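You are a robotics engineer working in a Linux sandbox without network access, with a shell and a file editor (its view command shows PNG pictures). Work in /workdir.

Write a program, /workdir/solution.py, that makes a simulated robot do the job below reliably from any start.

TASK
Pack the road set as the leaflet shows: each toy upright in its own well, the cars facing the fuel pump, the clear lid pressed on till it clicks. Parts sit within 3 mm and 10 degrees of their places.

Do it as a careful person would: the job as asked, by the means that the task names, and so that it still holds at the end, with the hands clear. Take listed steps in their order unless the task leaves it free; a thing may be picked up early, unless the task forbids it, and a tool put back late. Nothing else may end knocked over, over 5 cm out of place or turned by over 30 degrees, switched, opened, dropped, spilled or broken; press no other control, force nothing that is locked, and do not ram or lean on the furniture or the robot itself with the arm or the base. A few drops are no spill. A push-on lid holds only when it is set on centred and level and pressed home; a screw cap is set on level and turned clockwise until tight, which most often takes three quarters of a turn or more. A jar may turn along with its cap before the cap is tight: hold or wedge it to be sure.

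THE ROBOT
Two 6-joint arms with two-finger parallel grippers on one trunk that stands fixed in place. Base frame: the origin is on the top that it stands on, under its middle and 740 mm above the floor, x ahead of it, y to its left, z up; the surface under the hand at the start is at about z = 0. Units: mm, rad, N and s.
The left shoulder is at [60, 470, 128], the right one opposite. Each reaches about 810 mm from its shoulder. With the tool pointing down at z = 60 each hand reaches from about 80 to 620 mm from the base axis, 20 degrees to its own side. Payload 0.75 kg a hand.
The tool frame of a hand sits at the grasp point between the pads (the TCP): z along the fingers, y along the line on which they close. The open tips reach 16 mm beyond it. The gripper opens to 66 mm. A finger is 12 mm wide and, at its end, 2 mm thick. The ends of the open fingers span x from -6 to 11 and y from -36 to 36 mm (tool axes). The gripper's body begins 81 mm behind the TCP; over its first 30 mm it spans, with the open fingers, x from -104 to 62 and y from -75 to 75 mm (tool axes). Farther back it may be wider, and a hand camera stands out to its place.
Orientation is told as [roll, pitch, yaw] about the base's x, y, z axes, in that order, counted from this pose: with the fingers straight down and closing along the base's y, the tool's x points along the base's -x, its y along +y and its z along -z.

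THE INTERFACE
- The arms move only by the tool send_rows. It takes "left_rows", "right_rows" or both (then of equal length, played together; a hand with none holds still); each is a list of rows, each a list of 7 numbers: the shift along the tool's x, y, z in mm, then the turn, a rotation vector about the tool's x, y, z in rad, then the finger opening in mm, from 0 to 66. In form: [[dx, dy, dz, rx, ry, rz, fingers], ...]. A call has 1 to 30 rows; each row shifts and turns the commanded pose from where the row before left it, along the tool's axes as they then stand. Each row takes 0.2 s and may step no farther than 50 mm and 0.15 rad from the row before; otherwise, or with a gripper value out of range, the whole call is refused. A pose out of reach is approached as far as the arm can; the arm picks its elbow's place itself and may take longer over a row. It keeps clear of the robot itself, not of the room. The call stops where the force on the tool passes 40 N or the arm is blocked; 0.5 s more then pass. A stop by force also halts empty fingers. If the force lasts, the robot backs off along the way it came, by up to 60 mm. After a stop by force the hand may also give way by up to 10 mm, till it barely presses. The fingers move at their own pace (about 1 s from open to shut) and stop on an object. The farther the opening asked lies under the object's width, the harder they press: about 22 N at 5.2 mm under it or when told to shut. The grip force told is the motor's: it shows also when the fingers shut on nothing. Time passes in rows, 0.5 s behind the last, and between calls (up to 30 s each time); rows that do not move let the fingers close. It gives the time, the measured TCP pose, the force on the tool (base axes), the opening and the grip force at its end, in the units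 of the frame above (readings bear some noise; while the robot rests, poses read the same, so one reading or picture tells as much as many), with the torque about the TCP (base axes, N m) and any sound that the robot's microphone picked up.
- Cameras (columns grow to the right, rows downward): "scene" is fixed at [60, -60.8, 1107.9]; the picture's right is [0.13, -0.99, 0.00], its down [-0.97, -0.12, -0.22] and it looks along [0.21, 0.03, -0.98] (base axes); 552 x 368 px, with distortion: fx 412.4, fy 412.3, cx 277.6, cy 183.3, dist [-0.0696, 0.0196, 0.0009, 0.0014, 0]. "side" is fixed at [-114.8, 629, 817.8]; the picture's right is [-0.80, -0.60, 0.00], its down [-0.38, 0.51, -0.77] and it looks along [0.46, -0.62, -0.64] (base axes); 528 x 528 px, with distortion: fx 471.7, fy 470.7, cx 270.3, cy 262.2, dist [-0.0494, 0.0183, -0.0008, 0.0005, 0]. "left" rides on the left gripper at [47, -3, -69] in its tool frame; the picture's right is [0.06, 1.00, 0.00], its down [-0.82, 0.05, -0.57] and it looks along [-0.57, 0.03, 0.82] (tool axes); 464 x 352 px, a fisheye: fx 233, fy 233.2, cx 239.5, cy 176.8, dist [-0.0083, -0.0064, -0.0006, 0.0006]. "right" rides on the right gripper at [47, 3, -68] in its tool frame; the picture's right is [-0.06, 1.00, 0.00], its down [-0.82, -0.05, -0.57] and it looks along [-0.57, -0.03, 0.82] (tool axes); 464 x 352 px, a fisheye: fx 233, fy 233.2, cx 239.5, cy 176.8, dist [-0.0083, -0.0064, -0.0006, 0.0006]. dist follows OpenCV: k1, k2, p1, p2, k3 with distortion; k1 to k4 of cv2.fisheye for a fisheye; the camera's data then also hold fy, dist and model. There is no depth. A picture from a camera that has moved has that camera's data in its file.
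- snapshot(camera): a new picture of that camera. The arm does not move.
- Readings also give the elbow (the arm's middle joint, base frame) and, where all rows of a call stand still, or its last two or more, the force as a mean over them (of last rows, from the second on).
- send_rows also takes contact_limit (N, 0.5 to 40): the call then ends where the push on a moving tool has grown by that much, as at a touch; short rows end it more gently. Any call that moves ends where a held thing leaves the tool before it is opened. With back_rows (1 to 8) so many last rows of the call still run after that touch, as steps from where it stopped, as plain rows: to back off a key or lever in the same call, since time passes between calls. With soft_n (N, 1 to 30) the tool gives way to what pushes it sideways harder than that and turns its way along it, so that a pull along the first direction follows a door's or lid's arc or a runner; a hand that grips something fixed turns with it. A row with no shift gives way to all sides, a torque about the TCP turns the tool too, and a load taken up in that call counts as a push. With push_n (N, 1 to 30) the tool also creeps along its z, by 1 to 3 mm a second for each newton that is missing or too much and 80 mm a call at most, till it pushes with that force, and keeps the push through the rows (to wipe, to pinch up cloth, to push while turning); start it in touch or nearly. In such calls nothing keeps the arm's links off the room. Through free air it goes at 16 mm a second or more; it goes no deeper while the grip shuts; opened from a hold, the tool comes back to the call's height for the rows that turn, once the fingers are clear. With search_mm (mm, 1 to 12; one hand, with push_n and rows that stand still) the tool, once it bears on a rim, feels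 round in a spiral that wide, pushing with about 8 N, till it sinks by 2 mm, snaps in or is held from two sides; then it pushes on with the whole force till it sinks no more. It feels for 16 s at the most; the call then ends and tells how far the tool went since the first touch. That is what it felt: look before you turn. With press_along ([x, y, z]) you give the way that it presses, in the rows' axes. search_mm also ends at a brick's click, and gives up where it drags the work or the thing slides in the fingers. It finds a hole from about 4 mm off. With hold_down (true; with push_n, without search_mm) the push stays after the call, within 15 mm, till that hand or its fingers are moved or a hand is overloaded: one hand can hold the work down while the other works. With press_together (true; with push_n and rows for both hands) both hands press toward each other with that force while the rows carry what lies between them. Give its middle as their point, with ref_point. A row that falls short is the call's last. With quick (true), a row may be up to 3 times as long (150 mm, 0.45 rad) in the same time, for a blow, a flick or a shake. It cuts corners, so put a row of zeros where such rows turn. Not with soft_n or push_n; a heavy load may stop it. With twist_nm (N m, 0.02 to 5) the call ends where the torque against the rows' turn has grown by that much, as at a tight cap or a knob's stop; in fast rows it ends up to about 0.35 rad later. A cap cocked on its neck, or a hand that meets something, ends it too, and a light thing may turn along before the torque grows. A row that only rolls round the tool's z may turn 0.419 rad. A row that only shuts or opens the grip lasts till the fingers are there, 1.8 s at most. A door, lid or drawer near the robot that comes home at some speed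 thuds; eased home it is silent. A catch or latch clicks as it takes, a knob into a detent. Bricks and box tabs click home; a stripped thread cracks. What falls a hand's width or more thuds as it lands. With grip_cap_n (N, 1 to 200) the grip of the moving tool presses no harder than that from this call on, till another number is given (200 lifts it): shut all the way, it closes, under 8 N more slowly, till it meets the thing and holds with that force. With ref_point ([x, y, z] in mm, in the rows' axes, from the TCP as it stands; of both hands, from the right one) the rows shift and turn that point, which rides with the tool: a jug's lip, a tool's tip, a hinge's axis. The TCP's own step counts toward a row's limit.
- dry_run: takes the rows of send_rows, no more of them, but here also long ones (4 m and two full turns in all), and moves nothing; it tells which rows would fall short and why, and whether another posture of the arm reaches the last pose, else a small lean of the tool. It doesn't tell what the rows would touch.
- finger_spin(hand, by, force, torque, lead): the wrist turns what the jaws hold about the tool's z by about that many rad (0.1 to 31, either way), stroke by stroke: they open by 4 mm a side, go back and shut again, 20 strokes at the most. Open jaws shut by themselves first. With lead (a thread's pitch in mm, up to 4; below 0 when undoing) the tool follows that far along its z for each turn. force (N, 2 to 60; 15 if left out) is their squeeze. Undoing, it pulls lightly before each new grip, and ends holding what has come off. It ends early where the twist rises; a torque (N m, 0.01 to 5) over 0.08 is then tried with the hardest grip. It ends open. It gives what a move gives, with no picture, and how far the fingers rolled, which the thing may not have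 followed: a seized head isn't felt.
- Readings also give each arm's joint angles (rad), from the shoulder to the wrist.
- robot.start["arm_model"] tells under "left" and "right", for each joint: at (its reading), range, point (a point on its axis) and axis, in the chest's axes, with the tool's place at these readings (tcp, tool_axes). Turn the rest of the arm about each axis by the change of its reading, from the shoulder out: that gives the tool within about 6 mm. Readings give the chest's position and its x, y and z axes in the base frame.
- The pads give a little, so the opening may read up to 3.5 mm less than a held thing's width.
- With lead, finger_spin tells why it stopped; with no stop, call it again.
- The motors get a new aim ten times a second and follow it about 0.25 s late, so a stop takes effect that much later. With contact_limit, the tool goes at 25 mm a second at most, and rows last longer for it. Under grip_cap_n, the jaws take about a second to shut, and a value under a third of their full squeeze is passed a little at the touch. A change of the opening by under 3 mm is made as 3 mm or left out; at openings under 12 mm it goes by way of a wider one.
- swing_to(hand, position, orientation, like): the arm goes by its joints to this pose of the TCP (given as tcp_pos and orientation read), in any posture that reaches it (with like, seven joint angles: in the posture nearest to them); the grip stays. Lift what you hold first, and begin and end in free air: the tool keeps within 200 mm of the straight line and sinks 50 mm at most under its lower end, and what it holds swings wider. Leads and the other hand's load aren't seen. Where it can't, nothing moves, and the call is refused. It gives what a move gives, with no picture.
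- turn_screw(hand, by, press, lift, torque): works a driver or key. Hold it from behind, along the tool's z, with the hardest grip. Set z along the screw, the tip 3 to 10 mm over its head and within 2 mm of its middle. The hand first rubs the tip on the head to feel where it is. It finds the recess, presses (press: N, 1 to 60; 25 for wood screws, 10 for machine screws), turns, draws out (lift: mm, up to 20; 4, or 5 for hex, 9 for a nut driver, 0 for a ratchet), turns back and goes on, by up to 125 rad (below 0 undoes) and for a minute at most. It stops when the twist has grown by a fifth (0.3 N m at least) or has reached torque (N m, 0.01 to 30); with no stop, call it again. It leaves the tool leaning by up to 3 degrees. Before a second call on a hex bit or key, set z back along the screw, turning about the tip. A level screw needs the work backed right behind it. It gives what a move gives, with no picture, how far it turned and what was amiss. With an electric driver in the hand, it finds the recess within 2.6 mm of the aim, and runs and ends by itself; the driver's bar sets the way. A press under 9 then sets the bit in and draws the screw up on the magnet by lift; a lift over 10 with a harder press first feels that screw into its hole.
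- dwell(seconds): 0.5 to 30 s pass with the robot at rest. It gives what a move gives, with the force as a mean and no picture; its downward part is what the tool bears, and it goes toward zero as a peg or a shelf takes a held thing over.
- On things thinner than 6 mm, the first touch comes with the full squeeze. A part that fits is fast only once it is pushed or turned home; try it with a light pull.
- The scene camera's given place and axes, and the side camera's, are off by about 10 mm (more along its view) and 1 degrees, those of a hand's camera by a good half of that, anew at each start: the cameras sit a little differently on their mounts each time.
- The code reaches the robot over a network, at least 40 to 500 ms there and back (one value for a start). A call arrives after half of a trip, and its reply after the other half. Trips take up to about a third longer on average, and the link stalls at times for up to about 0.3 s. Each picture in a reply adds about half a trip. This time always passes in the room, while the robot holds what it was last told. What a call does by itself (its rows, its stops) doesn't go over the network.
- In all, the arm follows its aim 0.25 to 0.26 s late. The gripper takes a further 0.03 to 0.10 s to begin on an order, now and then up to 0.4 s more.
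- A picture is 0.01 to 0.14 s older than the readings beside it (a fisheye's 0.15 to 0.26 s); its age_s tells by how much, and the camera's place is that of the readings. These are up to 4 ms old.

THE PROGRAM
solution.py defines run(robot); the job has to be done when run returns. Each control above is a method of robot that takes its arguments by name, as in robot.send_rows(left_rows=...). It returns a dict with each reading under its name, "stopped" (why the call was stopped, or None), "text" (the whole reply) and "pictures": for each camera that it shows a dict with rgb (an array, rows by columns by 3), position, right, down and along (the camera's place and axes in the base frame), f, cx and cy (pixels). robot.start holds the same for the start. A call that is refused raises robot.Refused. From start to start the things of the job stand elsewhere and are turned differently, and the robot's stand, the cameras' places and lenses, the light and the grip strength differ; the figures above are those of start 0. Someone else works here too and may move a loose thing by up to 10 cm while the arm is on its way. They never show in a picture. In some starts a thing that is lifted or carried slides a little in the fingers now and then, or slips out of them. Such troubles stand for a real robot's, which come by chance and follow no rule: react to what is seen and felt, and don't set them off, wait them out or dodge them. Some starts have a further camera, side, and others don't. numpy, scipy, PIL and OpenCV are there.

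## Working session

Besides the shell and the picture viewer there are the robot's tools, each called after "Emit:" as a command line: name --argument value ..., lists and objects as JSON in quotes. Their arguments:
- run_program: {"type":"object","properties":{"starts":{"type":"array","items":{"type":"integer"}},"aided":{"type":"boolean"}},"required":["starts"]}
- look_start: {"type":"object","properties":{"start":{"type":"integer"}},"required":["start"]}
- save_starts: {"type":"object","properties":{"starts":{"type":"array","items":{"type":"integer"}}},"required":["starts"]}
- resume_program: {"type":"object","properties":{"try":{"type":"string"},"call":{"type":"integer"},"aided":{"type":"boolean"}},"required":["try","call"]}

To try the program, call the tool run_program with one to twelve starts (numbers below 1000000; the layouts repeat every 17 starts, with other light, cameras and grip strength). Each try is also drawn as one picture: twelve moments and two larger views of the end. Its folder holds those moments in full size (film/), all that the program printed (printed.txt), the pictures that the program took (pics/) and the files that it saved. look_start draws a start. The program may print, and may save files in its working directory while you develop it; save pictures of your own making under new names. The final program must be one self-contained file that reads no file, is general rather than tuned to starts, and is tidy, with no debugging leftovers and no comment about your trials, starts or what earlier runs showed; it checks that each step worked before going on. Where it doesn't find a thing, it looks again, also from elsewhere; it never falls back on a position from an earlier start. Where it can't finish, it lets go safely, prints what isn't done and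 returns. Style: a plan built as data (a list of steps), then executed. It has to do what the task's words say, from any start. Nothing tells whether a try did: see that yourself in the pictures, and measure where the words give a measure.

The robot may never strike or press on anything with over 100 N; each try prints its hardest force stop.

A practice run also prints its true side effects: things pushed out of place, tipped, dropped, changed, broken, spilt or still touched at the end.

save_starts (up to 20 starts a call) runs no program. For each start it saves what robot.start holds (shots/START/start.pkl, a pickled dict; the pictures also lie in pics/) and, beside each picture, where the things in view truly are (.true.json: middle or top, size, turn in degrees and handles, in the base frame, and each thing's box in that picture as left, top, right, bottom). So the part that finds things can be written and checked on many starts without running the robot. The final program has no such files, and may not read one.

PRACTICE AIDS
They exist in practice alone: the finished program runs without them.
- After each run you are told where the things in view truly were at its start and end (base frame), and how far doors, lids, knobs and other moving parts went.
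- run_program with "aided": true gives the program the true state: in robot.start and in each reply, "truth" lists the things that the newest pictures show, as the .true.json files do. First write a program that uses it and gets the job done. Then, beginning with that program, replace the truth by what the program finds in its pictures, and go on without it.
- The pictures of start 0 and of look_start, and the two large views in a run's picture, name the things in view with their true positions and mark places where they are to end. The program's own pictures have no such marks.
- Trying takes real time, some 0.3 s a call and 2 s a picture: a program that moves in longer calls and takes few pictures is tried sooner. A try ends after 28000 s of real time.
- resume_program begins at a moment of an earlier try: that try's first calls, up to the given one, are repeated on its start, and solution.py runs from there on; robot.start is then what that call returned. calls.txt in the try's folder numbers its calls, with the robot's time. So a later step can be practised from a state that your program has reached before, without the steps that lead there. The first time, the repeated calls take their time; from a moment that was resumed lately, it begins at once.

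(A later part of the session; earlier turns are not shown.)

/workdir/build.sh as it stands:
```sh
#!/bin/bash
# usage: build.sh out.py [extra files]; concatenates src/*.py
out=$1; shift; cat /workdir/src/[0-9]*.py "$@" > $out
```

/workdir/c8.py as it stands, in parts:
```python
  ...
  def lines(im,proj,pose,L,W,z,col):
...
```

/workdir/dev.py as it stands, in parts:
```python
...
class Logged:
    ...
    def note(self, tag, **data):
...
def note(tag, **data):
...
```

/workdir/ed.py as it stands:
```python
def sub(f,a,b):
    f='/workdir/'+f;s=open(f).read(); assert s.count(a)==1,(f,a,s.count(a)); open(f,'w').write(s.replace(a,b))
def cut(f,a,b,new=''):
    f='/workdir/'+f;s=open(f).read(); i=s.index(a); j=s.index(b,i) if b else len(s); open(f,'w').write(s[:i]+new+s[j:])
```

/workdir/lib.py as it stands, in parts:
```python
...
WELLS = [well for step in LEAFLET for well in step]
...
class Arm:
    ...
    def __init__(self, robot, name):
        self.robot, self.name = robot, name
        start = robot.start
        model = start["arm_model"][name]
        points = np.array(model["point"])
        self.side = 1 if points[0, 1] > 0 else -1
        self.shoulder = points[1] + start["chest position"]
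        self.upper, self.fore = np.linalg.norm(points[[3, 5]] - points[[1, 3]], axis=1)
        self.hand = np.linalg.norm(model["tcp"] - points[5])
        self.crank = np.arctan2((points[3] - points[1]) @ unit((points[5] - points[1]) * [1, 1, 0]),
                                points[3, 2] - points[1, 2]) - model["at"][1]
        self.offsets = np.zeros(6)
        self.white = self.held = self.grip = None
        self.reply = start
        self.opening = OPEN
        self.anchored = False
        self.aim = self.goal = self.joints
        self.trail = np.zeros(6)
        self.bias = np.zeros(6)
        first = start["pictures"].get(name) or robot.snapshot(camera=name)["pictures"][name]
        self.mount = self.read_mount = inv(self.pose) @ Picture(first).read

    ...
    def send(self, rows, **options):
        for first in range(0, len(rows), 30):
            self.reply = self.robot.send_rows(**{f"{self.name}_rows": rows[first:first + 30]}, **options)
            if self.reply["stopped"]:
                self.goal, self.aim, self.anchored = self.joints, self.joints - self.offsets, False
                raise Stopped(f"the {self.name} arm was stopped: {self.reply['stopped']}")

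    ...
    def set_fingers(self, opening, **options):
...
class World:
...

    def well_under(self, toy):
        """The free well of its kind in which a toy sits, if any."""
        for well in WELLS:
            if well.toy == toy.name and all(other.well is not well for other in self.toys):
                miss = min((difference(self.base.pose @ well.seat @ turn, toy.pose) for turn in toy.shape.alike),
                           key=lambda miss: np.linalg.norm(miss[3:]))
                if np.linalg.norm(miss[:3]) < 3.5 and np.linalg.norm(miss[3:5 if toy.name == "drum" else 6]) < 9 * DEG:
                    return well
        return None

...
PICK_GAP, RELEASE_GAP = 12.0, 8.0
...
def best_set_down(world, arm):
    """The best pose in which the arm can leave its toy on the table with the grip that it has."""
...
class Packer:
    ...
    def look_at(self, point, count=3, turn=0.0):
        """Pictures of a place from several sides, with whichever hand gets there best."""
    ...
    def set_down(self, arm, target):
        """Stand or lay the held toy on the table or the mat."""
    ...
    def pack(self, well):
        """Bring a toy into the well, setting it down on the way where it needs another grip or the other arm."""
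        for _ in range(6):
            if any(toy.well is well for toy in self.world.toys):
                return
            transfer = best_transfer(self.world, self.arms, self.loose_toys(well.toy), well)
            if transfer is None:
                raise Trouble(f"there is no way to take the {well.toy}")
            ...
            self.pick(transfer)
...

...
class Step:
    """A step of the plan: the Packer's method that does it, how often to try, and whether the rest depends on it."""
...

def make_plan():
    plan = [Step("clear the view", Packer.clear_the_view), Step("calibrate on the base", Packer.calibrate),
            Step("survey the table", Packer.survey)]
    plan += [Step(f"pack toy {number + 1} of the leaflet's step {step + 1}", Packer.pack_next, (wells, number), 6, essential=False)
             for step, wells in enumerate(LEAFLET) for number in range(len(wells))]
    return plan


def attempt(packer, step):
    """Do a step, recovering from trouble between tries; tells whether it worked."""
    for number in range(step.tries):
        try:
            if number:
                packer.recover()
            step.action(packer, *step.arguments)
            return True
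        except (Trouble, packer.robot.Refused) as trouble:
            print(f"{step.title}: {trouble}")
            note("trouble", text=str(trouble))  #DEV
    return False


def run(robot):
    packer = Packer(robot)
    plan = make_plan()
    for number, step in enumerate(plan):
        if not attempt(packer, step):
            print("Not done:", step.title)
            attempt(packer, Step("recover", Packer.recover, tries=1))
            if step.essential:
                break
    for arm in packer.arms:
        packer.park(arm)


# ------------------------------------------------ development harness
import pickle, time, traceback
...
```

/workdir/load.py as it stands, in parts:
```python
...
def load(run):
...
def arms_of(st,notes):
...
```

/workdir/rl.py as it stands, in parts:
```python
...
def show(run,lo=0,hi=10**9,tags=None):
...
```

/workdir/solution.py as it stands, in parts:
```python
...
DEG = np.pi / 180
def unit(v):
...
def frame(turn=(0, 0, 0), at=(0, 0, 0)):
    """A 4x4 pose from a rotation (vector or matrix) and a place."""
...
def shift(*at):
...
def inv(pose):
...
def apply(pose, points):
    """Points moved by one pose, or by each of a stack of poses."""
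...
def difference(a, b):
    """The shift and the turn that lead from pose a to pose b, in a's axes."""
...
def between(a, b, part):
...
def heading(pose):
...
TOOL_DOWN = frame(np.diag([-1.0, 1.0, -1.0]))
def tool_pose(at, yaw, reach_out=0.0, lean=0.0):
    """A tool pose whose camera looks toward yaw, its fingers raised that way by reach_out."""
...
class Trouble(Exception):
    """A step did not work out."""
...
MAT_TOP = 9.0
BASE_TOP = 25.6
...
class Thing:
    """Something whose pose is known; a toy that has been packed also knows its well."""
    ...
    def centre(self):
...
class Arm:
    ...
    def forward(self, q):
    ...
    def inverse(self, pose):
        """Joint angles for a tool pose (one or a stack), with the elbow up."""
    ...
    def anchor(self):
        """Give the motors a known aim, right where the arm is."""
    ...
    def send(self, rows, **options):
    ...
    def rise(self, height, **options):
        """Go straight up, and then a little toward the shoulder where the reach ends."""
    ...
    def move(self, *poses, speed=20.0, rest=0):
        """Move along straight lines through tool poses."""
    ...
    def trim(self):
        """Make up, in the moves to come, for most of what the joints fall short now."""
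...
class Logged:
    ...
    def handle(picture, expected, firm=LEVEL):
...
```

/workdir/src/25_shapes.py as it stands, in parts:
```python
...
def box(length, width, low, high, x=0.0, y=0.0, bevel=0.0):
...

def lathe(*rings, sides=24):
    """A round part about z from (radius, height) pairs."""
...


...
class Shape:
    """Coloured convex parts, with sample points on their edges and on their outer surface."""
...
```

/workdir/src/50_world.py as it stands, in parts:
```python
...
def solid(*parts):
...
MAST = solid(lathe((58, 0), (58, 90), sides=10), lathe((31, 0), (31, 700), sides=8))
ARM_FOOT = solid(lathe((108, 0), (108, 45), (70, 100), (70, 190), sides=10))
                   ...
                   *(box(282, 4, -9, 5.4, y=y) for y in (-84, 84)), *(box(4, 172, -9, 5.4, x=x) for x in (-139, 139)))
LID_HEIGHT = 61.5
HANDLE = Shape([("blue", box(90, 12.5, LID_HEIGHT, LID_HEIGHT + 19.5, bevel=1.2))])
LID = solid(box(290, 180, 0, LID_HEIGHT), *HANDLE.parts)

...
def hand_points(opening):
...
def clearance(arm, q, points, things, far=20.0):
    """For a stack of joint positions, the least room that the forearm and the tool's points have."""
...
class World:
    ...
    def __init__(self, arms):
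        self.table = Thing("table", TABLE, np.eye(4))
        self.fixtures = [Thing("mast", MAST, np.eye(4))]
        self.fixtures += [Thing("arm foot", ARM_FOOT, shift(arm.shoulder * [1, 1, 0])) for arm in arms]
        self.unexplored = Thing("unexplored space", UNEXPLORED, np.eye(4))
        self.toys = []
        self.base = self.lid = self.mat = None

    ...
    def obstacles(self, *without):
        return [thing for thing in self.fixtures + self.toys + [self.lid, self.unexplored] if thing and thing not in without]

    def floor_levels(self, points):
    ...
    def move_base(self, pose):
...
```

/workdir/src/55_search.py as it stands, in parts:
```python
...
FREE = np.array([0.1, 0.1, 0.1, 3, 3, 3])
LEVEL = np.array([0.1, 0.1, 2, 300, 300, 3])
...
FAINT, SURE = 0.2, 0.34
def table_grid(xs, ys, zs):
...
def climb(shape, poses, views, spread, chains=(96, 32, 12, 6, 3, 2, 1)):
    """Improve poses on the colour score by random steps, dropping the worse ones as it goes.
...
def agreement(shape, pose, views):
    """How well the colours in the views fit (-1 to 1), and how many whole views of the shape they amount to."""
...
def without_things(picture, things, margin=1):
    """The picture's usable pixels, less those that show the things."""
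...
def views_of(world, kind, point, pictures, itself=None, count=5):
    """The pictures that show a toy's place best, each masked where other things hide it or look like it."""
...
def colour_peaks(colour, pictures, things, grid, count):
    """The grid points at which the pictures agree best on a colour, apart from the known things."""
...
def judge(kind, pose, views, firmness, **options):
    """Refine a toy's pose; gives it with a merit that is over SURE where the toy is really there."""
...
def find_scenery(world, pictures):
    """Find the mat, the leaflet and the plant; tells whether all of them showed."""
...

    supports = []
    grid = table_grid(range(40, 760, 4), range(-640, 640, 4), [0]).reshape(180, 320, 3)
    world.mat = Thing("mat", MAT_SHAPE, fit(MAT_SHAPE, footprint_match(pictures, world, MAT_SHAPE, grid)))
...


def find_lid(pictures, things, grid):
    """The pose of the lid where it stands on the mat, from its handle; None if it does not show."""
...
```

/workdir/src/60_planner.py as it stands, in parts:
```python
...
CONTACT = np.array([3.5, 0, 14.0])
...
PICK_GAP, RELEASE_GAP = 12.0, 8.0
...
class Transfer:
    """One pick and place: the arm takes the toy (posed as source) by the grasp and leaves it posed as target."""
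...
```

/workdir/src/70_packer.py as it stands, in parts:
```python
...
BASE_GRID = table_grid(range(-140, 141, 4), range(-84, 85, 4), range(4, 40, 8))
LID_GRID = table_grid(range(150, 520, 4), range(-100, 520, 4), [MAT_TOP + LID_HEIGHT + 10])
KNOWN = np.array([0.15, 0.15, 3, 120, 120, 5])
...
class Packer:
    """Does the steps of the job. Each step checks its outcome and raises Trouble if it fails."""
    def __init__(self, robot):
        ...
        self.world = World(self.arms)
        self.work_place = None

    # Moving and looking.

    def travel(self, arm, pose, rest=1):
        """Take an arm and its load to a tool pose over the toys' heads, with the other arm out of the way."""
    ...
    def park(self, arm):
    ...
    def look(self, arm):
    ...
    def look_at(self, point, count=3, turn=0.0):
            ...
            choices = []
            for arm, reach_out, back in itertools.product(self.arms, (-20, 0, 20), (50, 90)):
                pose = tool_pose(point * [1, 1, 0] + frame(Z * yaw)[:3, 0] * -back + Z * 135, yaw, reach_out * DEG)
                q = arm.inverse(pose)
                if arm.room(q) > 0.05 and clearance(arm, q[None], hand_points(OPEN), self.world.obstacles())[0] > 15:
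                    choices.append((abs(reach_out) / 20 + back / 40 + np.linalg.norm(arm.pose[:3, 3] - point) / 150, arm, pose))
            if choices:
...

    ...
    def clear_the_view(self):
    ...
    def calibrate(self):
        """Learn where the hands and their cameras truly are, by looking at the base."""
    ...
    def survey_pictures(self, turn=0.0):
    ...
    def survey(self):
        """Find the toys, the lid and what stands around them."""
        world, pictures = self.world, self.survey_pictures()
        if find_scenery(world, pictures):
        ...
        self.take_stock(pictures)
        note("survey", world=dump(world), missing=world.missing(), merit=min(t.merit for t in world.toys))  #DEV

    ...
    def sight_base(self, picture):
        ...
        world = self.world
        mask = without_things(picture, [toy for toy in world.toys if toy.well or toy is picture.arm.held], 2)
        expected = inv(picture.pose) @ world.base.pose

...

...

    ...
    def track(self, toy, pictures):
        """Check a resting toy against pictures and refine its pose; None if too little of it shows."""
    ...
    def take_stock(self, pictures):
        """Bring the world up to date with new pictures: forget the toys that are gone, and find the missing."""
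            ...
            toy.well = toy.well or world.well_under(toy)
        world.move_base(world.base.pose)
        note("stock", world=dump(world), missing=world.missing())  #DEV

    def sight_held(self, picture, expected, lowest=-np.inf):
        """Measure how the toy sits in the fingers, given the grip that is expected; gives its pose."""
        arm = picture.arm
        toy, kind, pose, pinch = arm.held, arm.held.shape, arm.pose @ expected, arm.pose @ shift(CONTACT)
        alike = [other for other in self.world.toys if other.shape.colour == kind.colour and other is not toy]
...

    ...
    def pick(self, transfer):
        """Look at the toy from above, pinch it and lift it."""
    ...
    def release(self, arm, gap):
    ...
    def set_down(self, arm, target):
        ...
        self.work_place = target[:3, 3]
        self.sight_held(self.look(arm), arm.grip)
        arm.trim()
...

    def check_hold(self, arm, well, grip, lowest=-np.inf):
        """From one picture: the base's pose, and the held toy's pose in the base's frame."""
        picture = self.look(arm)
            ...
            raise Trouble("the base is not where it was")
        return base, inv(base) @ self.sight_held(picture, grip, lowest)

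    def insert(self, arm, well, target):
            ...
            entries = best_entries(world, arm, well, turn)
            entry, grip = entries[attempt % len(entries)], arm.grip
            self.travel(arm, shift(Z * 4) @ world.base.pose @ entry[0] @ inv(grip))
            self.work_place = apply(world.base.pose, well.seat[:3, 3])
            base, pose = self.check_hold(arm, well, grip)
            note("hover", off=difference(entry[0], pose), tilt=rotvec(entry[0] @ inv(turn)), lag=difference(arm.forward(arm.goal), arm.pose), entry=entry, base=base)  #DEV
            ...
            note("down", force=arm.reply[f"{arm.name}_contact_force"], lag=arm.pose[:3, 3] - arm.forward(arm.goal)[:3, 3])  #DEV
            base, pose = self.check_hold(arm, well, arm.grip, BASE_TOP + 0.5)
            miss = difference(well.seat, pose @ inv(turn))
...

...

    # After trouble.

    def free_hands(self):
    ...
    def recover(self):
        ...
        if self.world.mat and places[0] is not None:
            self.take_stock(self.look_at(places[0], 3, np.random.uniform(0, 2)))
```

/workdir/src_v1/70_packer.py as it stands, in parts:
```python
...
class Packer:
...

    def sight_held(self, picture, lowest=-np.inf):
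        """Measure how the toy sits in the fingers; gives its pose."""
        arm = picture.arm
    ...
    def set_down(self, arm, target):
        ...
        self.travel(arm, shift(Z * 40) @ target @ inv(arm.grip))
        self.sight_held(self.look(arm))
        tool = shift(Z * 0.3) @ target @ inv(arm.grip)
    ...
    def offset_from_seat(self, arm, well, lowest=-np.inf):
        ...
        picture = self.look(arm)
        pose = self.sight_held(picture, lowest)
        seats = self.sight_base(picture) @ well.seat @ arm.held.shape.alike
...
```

View /workdir/v/l.png

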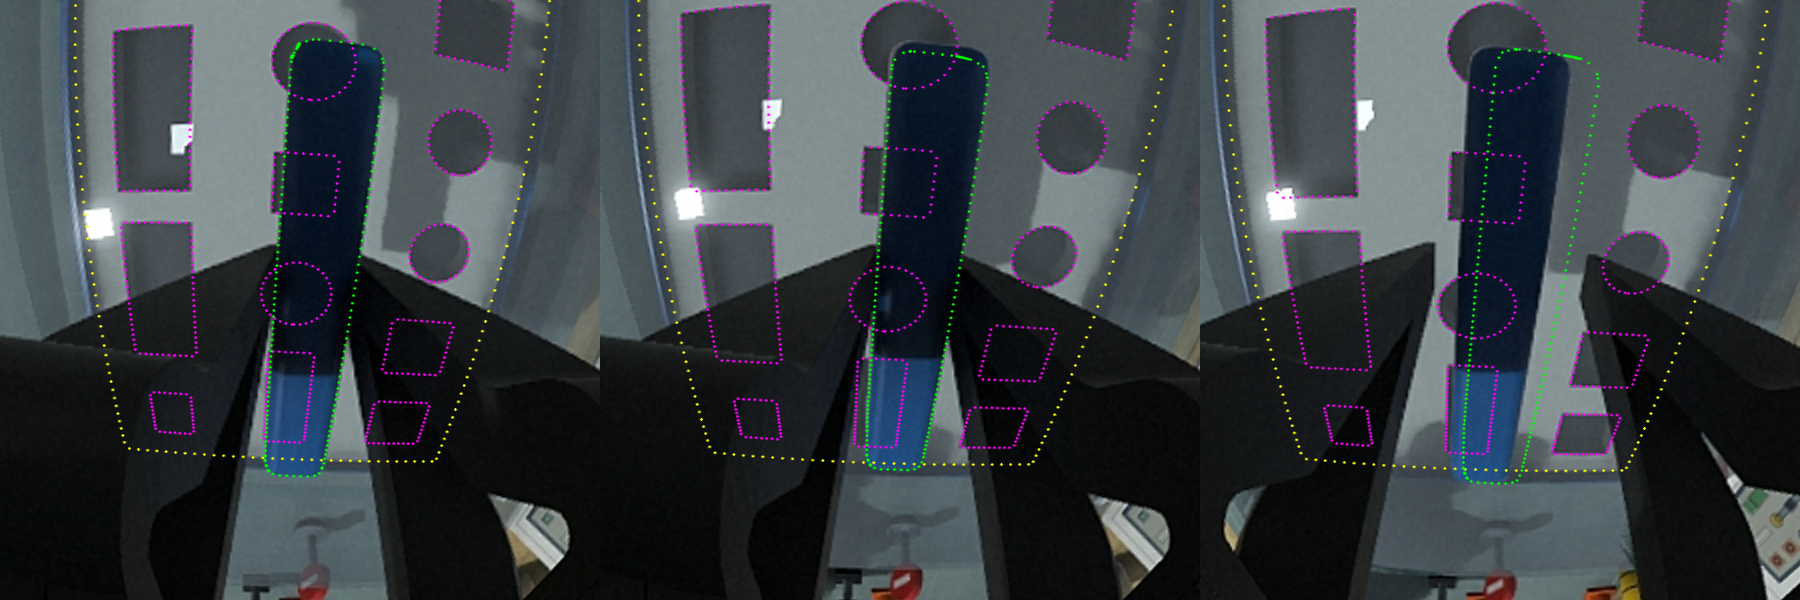

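```bash
cd /workdir && cp -r src src_v2 && python - <<'EOF'
from ed import *
sub('src/25_shapes.py','''def lathe(''','''def rounded_box(length, width, low, high, radius):
    half = np.array([length, width, high - low]) / 2
    corner = half - radius + radius * unit(np.array(list(itertools.product((0, 1), repeat=3)))[1:])
    return np.vstack([corner * signs for signs in itertools.product((-1, 1), repeat=3)]) + Z * (low + high) / 2


def lathe(''')
sub('src/50_world.py','''LID_HEIGHT = 61.5
HANDLE = Shape([("blue", box(90, 12.5, LID_HEIGHT, LID_HEIGHT + 19.5, bevel=1.2))])
LID = solid(''','''# The clear lid is known by its handle.
LID_HEIGHT, HANDLE_WIDTH = 59.5, 13.7
HANDLE = Shape([("blue", rounded_box(89.7, HANDLE_WIDTH, LID_HEIGHT, LID_HEIGHT + 19.7, 2.8))])
LID_BULK = solid(''')
sub('src/50_world.py','''        return [thing for thing in self.fixtures + self.toys + [self.lid, self.unexplored] if thing and thing not in without]
''','''        lid = [Thing("lid", LID_BULK, self.lid.pose)] if self.lid and self.lid not in without else []
        return [thing for thing in self.fixtures + self.toys + lid + [self.unexplored] if thing and thing not in without]
''')
sub('src/50_world.py','''self.base = self.lid = self.mat = None''','''self.base = self.lid = self.lid_place = self.mat = None''')
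cut('src/55_search.py','def find_lid(',None,'''def find_lid(world, pictures, grid):
    """The lid, standing on the mat or lying askew, as its handle shows it; None if it does not show."""
    known = world.fixtures + world.toys
    for point in colour_peaks(HANDLE.colour, pictures, known, grid, 3):
        views = views_of(world, HANDLE, point, pictures, world.base)
        if views:
            turns = [frame(Z * yaw) @ shift(-HANDLE.centre) for yaw in np.arange(0, np.pi, 10 * DEG)]
            seeds = [shift(*point[:2], MAT_TOP + HANDLE.centre[2]) @ turn for turn in turns]
            level = judge(HANDLE, climb(HANDLE, seeds, views, [15, 15, 0, 0, 0, 0.1]), views, LEVEL, reaches=(6, 4, 3, 2, 2))
            seeds = [shift(point) @ turn for turn in turns]
            askew = judge(HANDLE, climb(HANDLE, seeds, views, [12, 12, 10, 0.15, 0.15, 0.1]), views, FREE, reaches=(6, 4, 3, 2, 2))
            pose, merit = askew if askew[1] > level[1] + 0.1 else level
            note("lid", pose=pose, merits=(level[1], askew[1]), views=len(views))  #DEV
            if merit > SURE + 0.3 and agreement(HANDLE, pose, views)[1] > 1.2:
                return Thing("lid", HANDLE, pose)
    return None
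''')
sub('src/55_search.py','''    supports = []
''','''    supports, world.fixtures = [], world.robot_parts[:]
''')
sub('src/50_world.py','''        self.fixtures = [Thing("mast", MAST, np.eye(4))]
        self.fixtures += [Thing("arm foot", ARM_FOOT, shift(arm.shoulder * [1, 1, 0])) for arm in arms]
''','''        self.robot_parts = [Thing("mast", MAST, np.eye(4))]
        self.robot_parts += [Thing("arm foot", ARM_FOOT, shift(arm.shoulder * [1, 1, 0])) for arm in arms]
        self.fixtures = self.robot_parts[:]
''')
open('src/60_planner.py','a').write('''# The height of the lid's lower edge: over the table while it is carried, and over the base's top once it rests there.
LID_CARRY, LID_REST = 86.0, -3.0


def lid_path(source, target):
    """The lid's poses on its way up, over the toys' heads and down."""
    up, down = (shift(Z * max(LID_CARRY - apply(end, LID_BULK.corners)[:, 2].min(), 0)) @ end for end in (source, target))
    return np.array([source, *(between(up, down, part) for part in np.linspace(0, 1, 9)), target])


def best_lid_transfer(world, arms, target):
    """The easiest way to take the lid by its handle and bring it to a pose, either way round."""
    found = []
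    for arm, pitch, first, second in itertools.product(arms, np.arange(-40, 41, 10) * DEG, (0, np.pi), (0, np.pi)):
        grasp = frame(Y * pitch, Z * (LID_HEIGHT + 6 + 3 * abs(pitch))) @ TOOL_DOWN @ shift(-CONTACT)
        path = lid_path(world.lid.pose @ frame(Z * first), target @ frame(Z * second))
        q = arm.inverse(path @ grasp)
        room = arm.room(q).min()
        if room > 0.03 and abs(np.diff(q, axis=0)).max() < 0.8:
            beside = clearance(arm, q, hand_points(HANDLE_WIDTH + PICK_GAP), world.obstacles(world.lid)).min()
            cost = (pitch / 0.5) ** 2 + (0.15 / room) ** 2 + np.linalg.norm(difference(path[0], path[-1])[3:]) / 2
            if beside > 3:
                found.append(Transfer(world.lid, arm, grasp, HANDLE_WIDTH, path[0], path[-1], None, cost))
    if not found:
        raise Trouble("there is no way to bring the lid to the base")
    return min(found, key=lambda transfer: transfer.cost)


''')
f='src/70_packer.py'
sub(f,'''LID_GRID = table_grid(range(150, 520, 4), range(-100, 520, 4), [MAT_TOP + LID_HEIGHT + 10])''','''LID_GRID = table_grid(range(150, 520, 5), range(-200, 520, 5), range(78, 160, 10))''')
sub(f,'''            for arm, reach_out, back in itertools.product(self.arms, (-20, 0, 20), (50, 90)):
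                pose = tool_pose(point * [1, 1, 0] + frame(Z * yaw)[:3, 0] * -back + Z * 135, yaw, reach_out * DEG)''','''            for arm, reach_out, back, height in itertools.product(self.arms, (-20, 0, 20), (50, 90), (135, 180, 225)):
                pose = tool_pose(point * [1, 1, 0] + frame(Z * yaw)[:3, 0] * -back + Z * height, yaw, reach_out * DEG)''')
sub(f,'''                    choices.append((abs(reach_out) / 20 + back / 40 + np.linalg.norm(arm.pose[:3, 3] - point) / 150, arm, pose))''','''                    way = np.linalg.norm(arm.pose[:3, 3] - point)
                    choices.append((abs(reach_out) / 20 + back / 40 + height / 10 + way / 150, arm, pose))''')
cut(f,'''        world, pictures = self.world, self.survey_pictures()''','''        note("survey"''','''        world, pictures = self.world, self.survey_pictures(self.random.uniform(-25, 25) if self.world.mat else 0)
        if not find_scenery(world, pictures):
            raise Trouble("the mat, the leaflet or the plant does not show")
        self.take_stock(pictures)
        if not world.lid:
            raise Trouble("the lid is nowhere to be seen")
        world.unexplored, world.lid_place = None, frame(Z * heading(world.lid.pose), [*world.lid.pose[:2, 3], MAT_TOP])
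''')
sub(f,'''        self.work_place = None

''','''        self.work_place = None
        self.random = np.random.default_rng(0)

''')
sub(f,'''np.random.uniform(0, 2)''','''self.random.uniform(0, 2)''')
sub(f,'''        mask = without_things(picture, [toy for toy in world.toys if toy.well or toy is picture.arm.held], 2)
''','''        held = [Thing("load", arm.held.shape, arm.pose @ arm.grip) for arm in self.arms if arm.held]
        mask = without_things(picture, [toy for toy in world.toys if toy.well] + held, 2)
''')
sub(f,'''        world.move_base(world.base.pose)
        note("stock"''','''        world.move_base(world.base.pose)
        if not world.lid or self.track(world.lid, pictures) is False:
            world.lid = find_lid(world, pictures, LID_GRID) or world.lid
        note("stock"''')
sub(f,'''    def check_hold(self, arm, well, grip, lowest=-np.inf):
        """From one picture: the base's pose, and the held toy's pose in the base's frame."""''','''    def check_hold(self, arm, lowest=-np.inf):
        """From one picture: the base's pose, and the held thing's pose in the base's frame."""''')
sub(f,'''self.sight_held(picture, grip, lowest)''','''self.sight_held(picture, lowest)''')
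sub(f,'''self.check_hold(arm, well, grip)''','''self.check_hold(arm)''')
sub(f,'''self.check_hold(arm, well, arm.grip, BASE_TOP + 0.5)''','''self.check_hold(arm, BASE_TOP + 0.5)''')
sub(f,'''self.sight_held(self.look(arm), arm.grip)''','''self.sight_held(self.look(arm))''')
sub(f,'''    def sight_held(self, picture, expected, lowest=-np.inf):
        """Measure how the toy sits in the fingers, given the grip that is expected; gives its pose."""''','''    def sight_held(self, picture, lowest=-np.inf):
        """Measure how the held thing sits in the fingers; gives its pose."""''')
sub(f,'''arm.pose @ expected, arm.pose @ shift(CONTACT)''','''arm.pose @ arm.grip, arm.pose @ shift(CONTACT)''')
sub(f,'''            entry, grip = entries[attempt % len(entries)], arm.grip
            self.travel(arm, shift(Z * 4) @ world.base.pose @ entry[0] @ inv(grip))''','''            entry = entries[attempt % len(entries)]
            self.travel(arm, shift(Z * 4) @ world.base.pose @ entry[0] @ inv(arm.grip))''')
sub(f,'''    # After trouble.
''','''    # The lid.

    def carry_lid(self, arm, target):
        """Bring the held lid to a pose on a level path over the toys' heads."""
        arm.move(*lid_path(arm.forward(arm.goal) @ arm.grip, target)[1:] @ inv(arm.grip), speed=14, rest=2)

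    def seat_lid(self, arm, rest):
        """Lower the held lid over the base's wall, steering by the hand's camera; rest is its pose in the base's frame."""
        hover = shift(Z * 14) @ rest
        self.carry_lid(arm, self.world.base.pose @ shift(Z * (LID_CARRY - BASE_TOP - LID_REST)) @ rest)
        for attempt in range(4):
            for _ in range(5):
                base, pose = self.check_hold(arm)
                miss = difference(hover, pose)
                note("lid hover", off=miss)  #DEV
                if (abs(miss) < [1, 1, 4, 1.2 * DEG, DEG, 0.4 * DEG]).all():
                    break
                arm.trim()
                arm.move(base @ shift(Z * max(miss[2], 0)) @ hover @ inv(arm.grip), base @ hover @ inv(arm.grip), speed=6, rest=2)
            arm.move(base @ shift(-Z * 2) @ rest @ inv(arm.grip), speed=2.5, rest=2)
            miss = difference(rest, self.check_hold(arm)[1])
            note("lid seat", off=miss, force=arm.reply[f"{arm.name}_contact_force"])  #DEV
            if miss[2] < 2.5:
                return
            arm.rise(16, speed=4, rest=2)
        raise Trouble("the lid would not go over the base's wall")

    def press_lid(self, arm):
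        """Press the lid down till it clicks, and ease off again."""
        down = (-arm.pose[2, :3]).tolist()
        still = [[0.0] * 7]
        clicked = False
        for _ in range(3):
            if not clicked:
                arm.send(still * 12, push_n=30, press_along=down)
                clicked = bool(arm.reply.get("heard"))
                note("press", text=arm.reply["text"], heard=arm.reply.get("heard"))  #DEV
        arm.send(still * 10, push_n=1, press_along=down)
        arm.anchor()
        if not clicked:
            raise Trouble("the lid did not click")

    def close_lid(self):
        world = self.world
        transfer = best_lid_transfer(world, self.arms, world.base.pose @ shift(Z * LID_REST))
        rest = inv(world.base.pose) @ transfer.target
        note("plan", name="lid", arm=transfer.arm.name, cost=transfer.cost, well=True, width=transfer.width, tool=transfer.target @ transfer.grasp, source=transfer.source)  #DEV
        self.pick(transfer)
        self.seat_lid(transfer.arm, rest)
        self.press_lid(transfer.arm)
        self.release(transfer.arm, PICK_GAP)

    # After trouble.
''')
EOF
cat > e9.py <<'EOF'


def experiment(robot):
    p = Packer(robot)
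    p.clear_the_view(); p.calibrate(); p.survey()
    world = p.world
    k = np.array([1, 1, 1, 57.3, 57.3, 57.3])
    transfer = best_lid_transfer(world, p.arms, world.base.pose @ shift(Z * LID_REST))
    rest = inv(world.base.pose) @ transfer.target
    arm = transfer.arm
    p.pick(transfer)
    p.carry_lid(arm, world.base.pose @ shift(Z * 20) @ rest)
    for off in [(0, 1.5, 0), (0, 2.5, 0), (0, -3.5, 0), (0, 5, 0), (2, 0, 0), (-3, 0, 0), (4, 0, 0), (0, 0, 1), (0, 0, -1.6)]:
        aim = rest @ frame(Z * off[2] * DEG, [off[0], off[1], 0])
        hover = shift(Z * 14) @ aim
        for _ in range(3):
            base, pose = p.check_hold(arm)
            if (abs(difference(hover, pose)) < [.7, .7, 4, 1.2 * DEG, DEG, 0.4 * DEG]).all():
                break
            arm.trim()
            arm.move(base @ hover @ inv(arm.grip), speed=6, rest=2)
        before = difference(rest, pose) * k
        arm.move(base @ shift(-Z * 2) @ aim @ inv(arm.grip), speed=2.5, rest=2)
        base2, pose = p.check_hold(arm)
        print(off, _, before.round(1), (difference(rest, pose) * k).round(1), difference(base, base2)[:2].round(1), arm.reply[f"{arm.name}_contact_force"][2])
        arm.rise(17, speed=4, rest=2)
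    p.seat_lid(arm, rest)
    p.press_lid(arm)
    print(arm.reply[f"{arm.name}_contact_force"])
    p.release(arm, PICK_GAP)
    p.park(arm)
EOF
./build.sh solution.py dev.py e9.py; python -c "import solution"
```

```text
(no output)
```

Emit:
run_program --starts '[9]' --aided true

```text
start 9: the program ran to its end; ended at 327 s after 169 calls; force stops 0; side effects: none; picture: runs/012_start9/film.png
truly, at the start (base frame, mm): road set base middle [354.0, -30.0, 20.0], turned -90.0 degrees; traffic cone middle [494.0, -192.0, 31.0], turned 20.0 degrees; traffic cone middle [476.0, -349.0, 31.0], turned 126.0 degrees; traffic cone middle [425.0, -366.0, 31.0], turned 165.0 degrees; traffic cone middle [458.0, -475.0, 31.0], turned -47.0 degrees; stop sign middle [494.0, -143.0, 37.0], turned -1.0 degrees; arrow sign middle [328.0, -288.0, 37.0], turned -70.0 degrees; road barrier middle [395.0, -232.0, 28.0], turned -11.0 degrees; toy drum middle [384.0, -303.0, 28.0], turned 136.0 degrees; road barrier middle [310.0, -387.0, 28.0], turned 93.0 degrees; toy drum middle [393.0, -478.0, 28.0], turned -144.0 degrees; traffic light middle [342.0, -441.0, 39.0], turned 161.0 degrees; little red car middle [184.0, -115.0, 24.0], turned 159.0 degrees; little blue car middle [113.0, -20.0, 15.0], turned 126.0 degrees; little green car middle [144.0, -220.0, 13.0], turned -104.0 degrees; fuel pump middle [237.0, -386.0, 37.0], turned 89.0 degrees
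truly, at the end (base frame, mm): road set base middle [352.0, -25.0, 20.0], turned -90.0 degrees; traffic cone middle [494.0, -192.0, 31.0], turned 20.0 degrees; traffic cone middle [476.0, -349.0, 31.0], turned 126.0 degrees; traffic cone middle [425.0, -366.0, 31.0], turned 165.0 degrees; traffic cone middle [458.0, -475.0, 31.0], turned -47.0 degrees; stop sign middle [494.0, -143.0, 37.0], turned -1.0 degrees; arrow sign middle [328.0, -288.0, 37.0], turned -70.0 degrees; road barrier middle [395.0, -232.0, 28.0], turned -11.0 degrees; toy drum middle [384.0, -303.0, 28.0], turned 136.0 degrees; road barrier middle [310.0, -387.0, 28.0], turned 93.0 degrees; toy drum middle [393.0, -478.0, 28.0], turned -144.0 degrees; traffic light middle [342.0, -441.0, 39.0], turned 161.0 degrees; little red car middle [184.0, -115.0, 24.0], turned 159.0 degrees; little blue car middle [113.0, -20.0, 15.0], turned 126.0 degrees; little green car middle [144.0, -220.0, 13.0], turned -104.0 degrees; fuel pump middle [237.0, -386.0, 37.0], turned 89.0 degrees
(0, 1.5, 0) 2 [ 1.7  1.4 10.8  0.3 -0.1  0.1] [-0.5  0.   1.2 -0.   0.   0.3] [-0.1  0.5] -0.2
(0, 2.5, 0) 2 [-0.8  1.9 16.8 -0.1  0.3  0.1] [-0.7  0.2  0.1 -0.1  0.1  0.2] [0.2 0.3] 9.9
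(0, -3.5, 0) 2 [-0.7 -4.5 13.5 -0.1 -0.  -0.1] [-2.8 -4.   8.5 -0.1  0.4 -0.1] [0. 0.] 10.3
(0, 5, 0) 2 [-1.3  3.2 12.2 -0.4  1.3  0.4] [-2.4  5.1  7.1 -0.7  0.4 -0.6] [0.1 0.1] 11.2
(2, 0, 0) 2 [ 2.1 -0.1 14.1  0.1 -0.2 -0.2] [-0.1  0.2  0.6 -0.   0.6 -0.1] [0.2 0.1] 2.6
(-3, 0, 0) 2 [-4.1  1.8 15.1 -0.2  0.1 -0.2] [-4.1  0.6  4.  -0.2 -1.1  0.1] [-0.   0.1] 9.7
(4, 0, 0) 2 [ 5.2 -2.2 13.2  0.1  0.2  0.2] [ 1.  -0.7  2.3 -0.2  0.7 -0.1] [-0.1 -0. ] 1.4
(0, 0, 1) 2 [-1.3  1.7 13.9 -0.1 -0.1  1. ] [-2.9  1.1  5.1 -0.3 -0.9  0.8] [-0.1 -0.3] 3.7
(0, 0, -1.6) 2 [ 0.5 -4.6 16.   0.   0.1 -1.3] [ 0.2 -5.2  5.7  0.   0.3 -0.9] [0.  0.3] 6.2
[1.7, -0.2, -1.2]
```

```bash
cd /workdir && cat > l6.py <<'EOF'
from load import *
import sys
k=np.array([1,1,1,57.3,57.3,57.3])
for run in sorted(glob.glob('runs/'+sys.argv[1])):
    st,log,notes=pickle.load(open(run+'/log.pkl','rb'));print(run);m=b=None
    for i,t,d in notes:
        if t=='held': m=np.round(d['merits'],2)
        if t=='base': b=(d['count'],round(d['share'],2))
        if t=='lid': print(i,t,d['pose'][:3,3],np.round(d['merits'],2),d['views'])
        if t=='plan' and d['name']=='lid': print(i,d['arm'],'ro',round(-np.arcsin(d['tool'][2,0])/DEG),round(d['cost'],1))
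        if t in('lid hover','lid seat'): print(i,t,(d['off']*k).round(1),m,b,d.get('force',''))
        if t=='press': print(i,t,d['heard'],[log[i-1][2][h+'_contact_force'] for h in('left',)],log[i-1][2]['left_tcp_pos'],log[i][2]['left_contact_force'])
EOF
python l6.py '012*'
```

```text
runs/012_start9
65 lid [337.81 254.26   8.91] [0.97 0.97] 3
155 lid hover [ 0.6  0.7 51.9 -0.6 -0.1  0.3] [0.94] (326, 0.97) 
157 lid hover [-1.5 -1.2  1.2  0.   0.   0.1] [0.96] (321, 0.94) 
159 lid hover [-1.4 -0.2 -2.6  0.2  0.   0.1] [0.93] (308, 0.9) 
161 lid hover [ 0.3  0.5 -3.2  0.3 -0.3 -0.1] [0.96] (327, 0.94) 
163 lid seat [ 0.1 -0.8  2.  -0.   0.3 -0.2] [0.92] (313, 0.92) [-0.5, -0.6, 1.2]
164 press snap [[-11.1, 21.0, 28.7]] [351.6, -15.2, 99.6] [-1.5, 1.4, 0.8]
```

View /workdir/runs/012_start9/film.png

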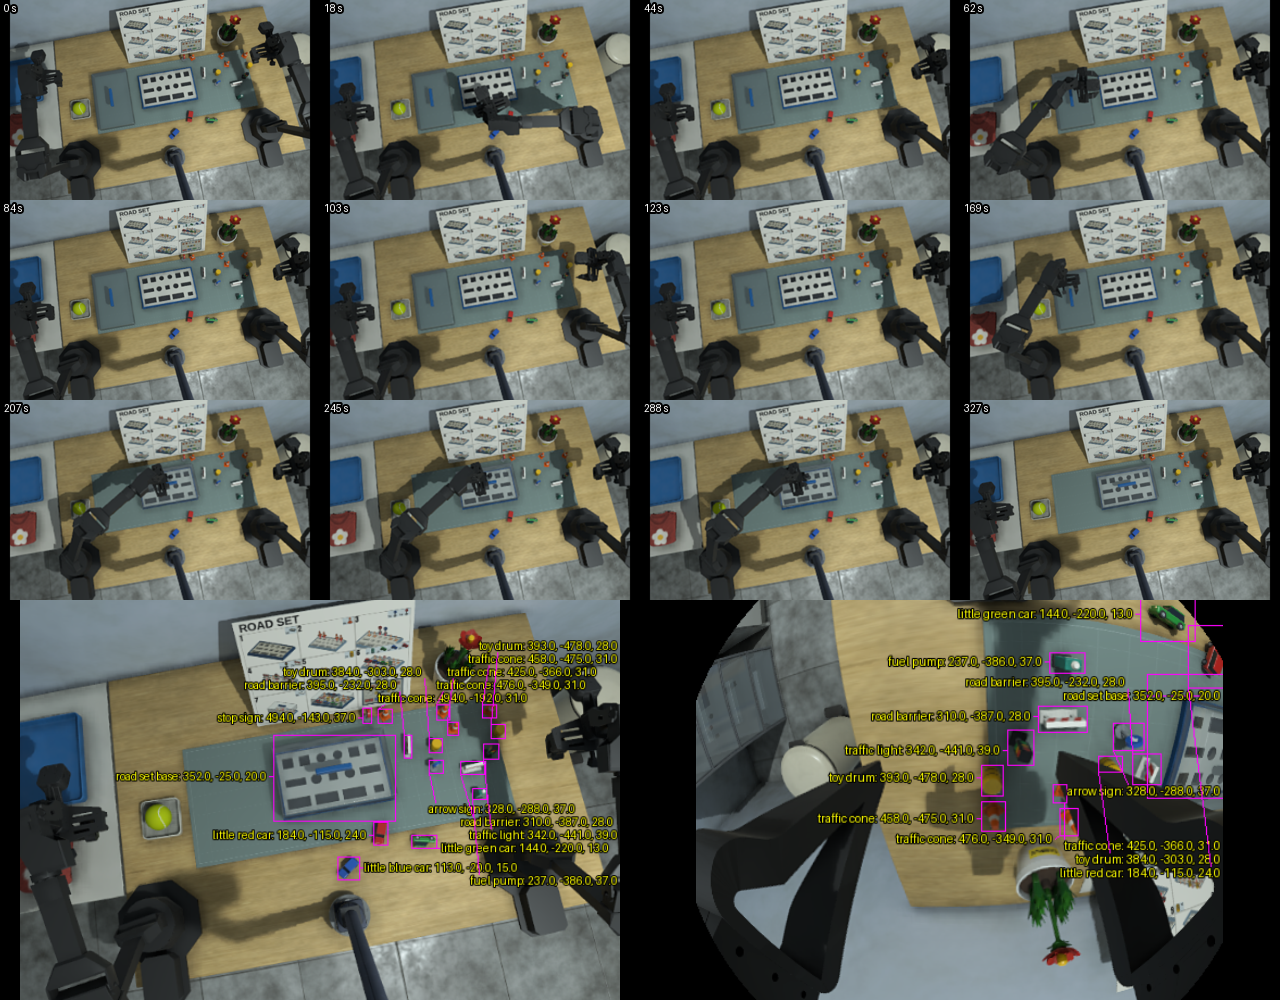

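```bash
cd /workdir && cat > l7.py <<'EOF'
from load import *
for run,idx in(('011_start2',[95,98,101]),('012_start9',[163])):
    st,log,notes=pickle.load(open(glob.glob('runs/'+run)[0]+'/log.pkl','rb'));arms,base=arms_of(st,notes);a=arms['left']
    for i in idx:
        a.reply=log[i][2];q=a.joints;F=np.array(a.reply['left_contact_force'])
        J=np.array([(apply(a.forward(q+e*1e-4),CONTACT)-apply(a.forward(q),CONTACT))/1e-4 for e in np.eye(6)]).T
        for C in(np.array([2.5,2.5,2.1,5,3,5])*1e-6,):
            print(i,F,a.reply['left_wrist_torque'],'d',J@(C*(J.T@F)),'for vertical',J@(C*(J.T@Z*30)))
EOF
./build.sh lib.py dev.py; python l7.py
```

```text
95 [-0.8 -1.3 11. ] [0.38, 0.19, 0.08] d [ 0.23 -2.76 10.21] for vertical [ 3.38 -5.18 27.47]
98 [-2.5  2.5 19.2] [0.43, 0.24, 0.05] d [ 1.16 -3.04 16.96] for vertical [ 3.49 -5.34 27.65]
101 [-6.1  8.2 29.8] [0.45, 0.36, 0.04] d [ 1.6  -3.52 25.26] for vertical [ 3.59 -5.51 27.68]
163 [-11.1  21.   28.7] [0.16, 0.31, -0.14] d [ 1.62 -2.26 25.23] for vertical [ 4.81 -8.21 34.25]
```

```bash
cd /workdir
python - <<'EOF'
from ed import *
f='src/70_packer.py'
cut(f,'''    # The lid.
''',None,'''    def inspect(self):
        """Look the packed base over from all sides, and pack again whatever does not sit in its well."""
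        world = self.world
        for _ in range(3):
            halves = apply(world.base.pose, np.array([[-65.0, 0, 0], [65, 0, 0]]))
            self.work_place = world.base.pose[:3, 3]
            self.take_stock([picture for half in halves for picture in self.look_at(half, 3, self.random.uniform(0, 2))])
            if not world.empty_wells():
                return
            for well in world.empty_wells():
                self.pack(well)
        raise Trouble("not all toys sit in their wells")

    # The lid.

    def take_lid(self, target):
        """Lift the lid by its handle, in a grip with which it can be brought to a pose."""
        transfer = best_lid_transfer(self.world, self.arms, target)
        note("plan", name="lid", arm=transfer.arm.name, cost=transfer.cost, well=True, width=transfer.width, tool=transfer.target @ transfer.grasp, source=transfer.source)  #DEV
        self.pick(transfer)
        return transfer.arm, transfer.target

    def carry_lid(self, arm, target):
        """Bring the held lid to a pose on a level path over the toys' heads."""
        arm.move(*lid_path(arm.forward(arm.goal) @ arm.grip, target)[1:] @ inv(arm.grip), speed=14, rest=2)

    def put_lid_back(self, arm):
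        def room(place):
            return arm.room(arm.inverse(lid_path(arm.pose @ arm.grip, place) @ inv(arm.grip))).min()

        place = max((self.world.lid_place @ frame(Z * turn) for turn in (0, np.pi)), key=room)
        self.carry_lid(arm, place)
        self.world.lid.pose = place
        self.release(arm, PICK_GAP)

    def seat_lid(self, arm, rest):
        """Lower the held lid over the base's wall, steering by the hand's camera; rest is its pose in the base's frame."""
        hover = shift(Z * 14) @ rest
        self.carry_lid(arm, self.world.base.pose @ shift(Z * (LID_CARRY - BASE_TOP - LID_REST)) @ rest)
        self.work_place = self.world.base.pose[:3, 3]
        for _ in range(4):
            for _ in range(5):
                base, pose = self.check_hold(arm)
                miss = difference(hover, pose)
                note("lid hover", off=miss)  #DEV
                if (abs(miss) < [1.3, 1.3, 4, 1.2 * DEG, DEG, 0.4 * DEG]).all():
                    break
                arm.trim()
                arm.move(*(base @ shift(Z * height) @ hover @ inv(arm.grip) for height in (max(miss[2], 0), 0)), speed=6, rest=2)
            arm.move(*(base @ shift(step) @ rest @ inv(arm.grip) for step in LID_ENTRY), speed=2.5, rest=2)
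            miss = difference(rest, self.check_hold(arm)[1])
            note("lid seat", off=miss, force=arm.reply[f"{arm.name}_contact_force"])  #DEV
            if miss[2] < 2.5 and np.hypot(*miss[:2]) < 2.5:
                return
            arm.rise(16, speed=4, rest=2)
        raise Trouble("the lid would not go over the base's wall")

    def press_lid(self, arm):
        """Press the lid down till it clicks, and ease off. The soft arm pushes outward, so it aims a little inward."""
        way = unit(0.15 * unit((arm.shoulder - arm.pose[:3, 3]) * [1, 1, 0]) - Z) @ arm.pose[:3, :3]
        still, deeper = [0.0] * 7, [*way, 0.0, 0.0, 0.0, 0.0]
        for rows, options in [([still] * 12, dict(push_n=30, press_along=way.tolist())), ([deeper] * 6 + [still] * 3, {})] * 2:
            if not arm.clicked:
                arm.send(rows, **options)
                note("press", text=arm.reply["text"], heard=arm.reply.get("heard"))  #DEV
        arm.send([still] * 10, push_n=1, press_along=way.tolist())
        arm.anchor()
        if not arm.clicked:
            raise Trouble("the lid did not click")

    def close_lid(self):
        """Set the lid on and press it home; if a toy has been upset meanwhile, see to that first."""
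        world = self.world
        if any(arm.clicked for arm in self.arms):
            return
        if world.empty_wells():
            if np.linalg.norm(world.lid.pose[:3, 3] - world.lid_place[:3, 3]) > 20:
                self.put_lid_back(self.take_lid(world.lid_place)[0])
            self.inspect()
        arm, target = self.take_lid(world.base.pose @ shift(Z * LID_REST))
        self.seat_lid(arm, inv(world.base.pose) @ target)
        self.press_lid(arm)
        self.release(arm, PICK_GAP)

    # After trouble, and at the end.

    def free_hands(self):
        """Bring the hands up and empty them, setting down what they still hold."""
        world = self.world
        for arm in self.arms:
            if not arm.anchored:
                arm.send([[0.0] * 6 + [arm.opening]] * 3)
                self.work_place = arm.pose[:3, 3]
            if arm.held and (arm.width < 2.5 or arm.clicked):
                world.toys = [toy for toy in world.toys if toy is not arm.held]
                arm.held.pose, arm.held = arm.pose @ arm.grip, None
            if not arm.held and arm.opening == 0:
                arm.set_fingers(max(arm.width, 20) + RELEASE_GAP)
            if not arm.anchored:
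                arm.rise(45, speed=10, rest=1)
                arm.anchor()
            if arm.held and arm.held is world.lid:
                self.put_lid_back(arm)
            elif arm.held:
                self.set_down(arm, best_set_down(world, arm))

    def recover(self):
        """Empty the hands and look at what has happened."""
        place = self.work_place if all(arm.anchored for arm in self.arms) else None
        self.free_hands()
        if self.world.lid_place is not None and not any(arm.clicked for arm in self.arms):
            self.take_stock(self.look_at(self.work_place if place is None else place, 3, self.random.uniform(0, 2)))

    def withdraw(self):
        self.free_hands()
        for arm in self.arms:
            self.park(arm)


''')
sub(f,'''        self.work_place = None
''','''        self.work_place = np.array([300.0, 0, 0])
''')
sub(f,'''            if any(toy.well is well for toy in self.world.toys):''','''            if well not in self.world.empty_wells():''')
sub('src/50_world.py','''    def well_under(self, toy):
        """The free well of its kind in which a toy sits, if any."""
        for well in WELLS:
            if well.toy == toy.name and all(other.well is not well for other in self.toys):''','''    def empty_wells(self):
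        return [well for well in WELLS if all(toy.well is not well for toy in self.toys)]

    def well_under(self, toy):
        """The free well of its kind in which a toy sits, if any."""
        for well in self.empty_wells():
            if well.toy == toy.name:''')
sub('src/60_planner.py','''LID_CARRY, LID_REST = 86.0, -3.0
''','''LID_CARRY, LID_REST = 86.0, -3.0
# The lid circles a little on its way down, to find the lead-in of the base's wall (mm from its rest).
LID_ENTRY = np.array([(0, 0, 7), (1.8, 0, 6), (0, 1.8, 5.5), (-1.8, 0, 5), (0, -1.8, 4.5), (0, 0, 3), (0, 0, -2)])
''')
sub('src/40_arm.py','''        self.anchored = False
        self.aim =''','''        self.anchored = self.clicked = False
        self.aim =''')
sub('src/40_arm.py','''            if self.reply["stopped"]:''','''            if self.held and self.held.name == "lid" and any(sound in str(self.reply.get("heard")) for sound in ("snap", "click")):
                self.clicked = True
            if self.reply["stopped"]:''')
cut('src/90_main.py','def make_plan',None,'''def make_plan():
    plan = [Step("clear the view", Packer.clear_the_view), Step("calibrate on the base", Packer.calibrate),
            Step("survey the table", Packer.survey)]
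    plan += [Step(f"pack toy {number + 1} of the leaflet's step {step + 1}", Packer.pack_next, (wells, number), 6, essential=False)
             for step, wells in enumerate(LEAFLET) for number in range(len(wells))]
    return plan + [Step("check that each toy sits in its well", Packer.inspect), Step("press the lid on", Packer.close_lid, tries=8)]


def attempt(packer, step):
    """Do a step, recovering from trouble between tries; tells whether it worked."""
    for _ in range(step.tries):
        try:
            if packer.troubled:
                packer.recover()
            packer.troubled = False
            step.action(packer, *step.arguments)
            return True
        except Exception as trouble:
            packer.troubled = True
            print(f"{step.title}: {trouble}")
            note("trouble", text=str(trouble), trace=None if isinstance(trouble, Trouble) else traceback.format_exc())  #DEV
    return False


def run(robot):
    packer = Packer(robot)
    plan = make_plan()
    for number, step in enumerate(plan):
        if not attempt(packer, step) and step.essential:
            print("Not done:", "; ".join(step.title for step in plan[number:]))
            print("Toys not packed:", ", ".join(well.toy for well in packer.world.empty_wells()) or "none")
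            break
    else:
        print("The set is packed and the lid has clicked home.")
    attempt(packer, Step("take the hands away", Packer.withdraw))
''')
sub(f,'''        self.random = np.random.default_rng(0)

''','''        self.random = np.random.default_rng(0)
        self.troubled = False

''')
EOF
cat > su.py <<'EOF'
from lib import *
import pickle,sys,glob
np.set_printoptions(suppress=True,linewidth=250,formatter={'float':lambda x:f'{x:.1f}'})
def d6(v): return '['+' '.join(f'{x:.1f}' for x in v[:3])+'|'+' '.join(f'{x/DEG:.0f}' for x in v[3:])+']'
# su.py RUNS [-v]: one line per transfer (only the eventful ones without -v)
for run in sorted(glob.glob('runs/'+sys.argv[1])):
    st,log,notes=pickle.load(open(run+'/log.pkl','rb'));lines=[''];packed=[]
    for i,tag,d in notes:
        if tag=='plan': lines.append(f"{i} {d['name'][:7]} {d['arm'][0]} ro{-np.arcsin(d['tool'][2,0])/DEG:.0f}{'' if d['well'] else ' STAGE'}")
        elif tag in('seat','lid seat'): lines[-1]+=f" {d6(d['off'])}"
        elif tag=='lid hover': lines[-1]+=' h'
        elif tag=='press': lines[-1]+=f" press:{d['heard']}"
        elif tag=='released': lines[-1]+=' IN'
        elif tag=='track' and d['packed']: packed.append((d['merit'],d['name']))
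        elif tag=='stock':
            if len(packed)>14: lines.append(f"   {i} stock min {' '.join(f'{n}:{m:.2f}' for m,n in sorted(packed[-15:])[:3])} missing {d['missing']}")
            packed=[]
        elif tag=='survey' and d['missing']: lines.append(f"   survey missing {d['missing']}")
        elif tag=='trouble': lines.append(f"   {i} !! {d['text'][:90]}"+('\n'+d['trace'][-500:] if d.get('trace') else ''))
        if tag=='plan': packed=[]
    print(run,'transfers',sum(n[1]=='plan' for n in notes),'staged',sum('STAGE' in l for l in lines))
    for l,nx in zip(lines,lines[1:]+['']):
        if l and('-v' in sys.argv or '!!' in nx or not(l.endswith('STAGE') or l.endswith('IN') and l.count('[')==1)): print(' ',l)
EOF
./build.sh solution.py dev.py; ./build.sh lib.py dev.py; python -c "import solution"
```

```text
(no output)
```

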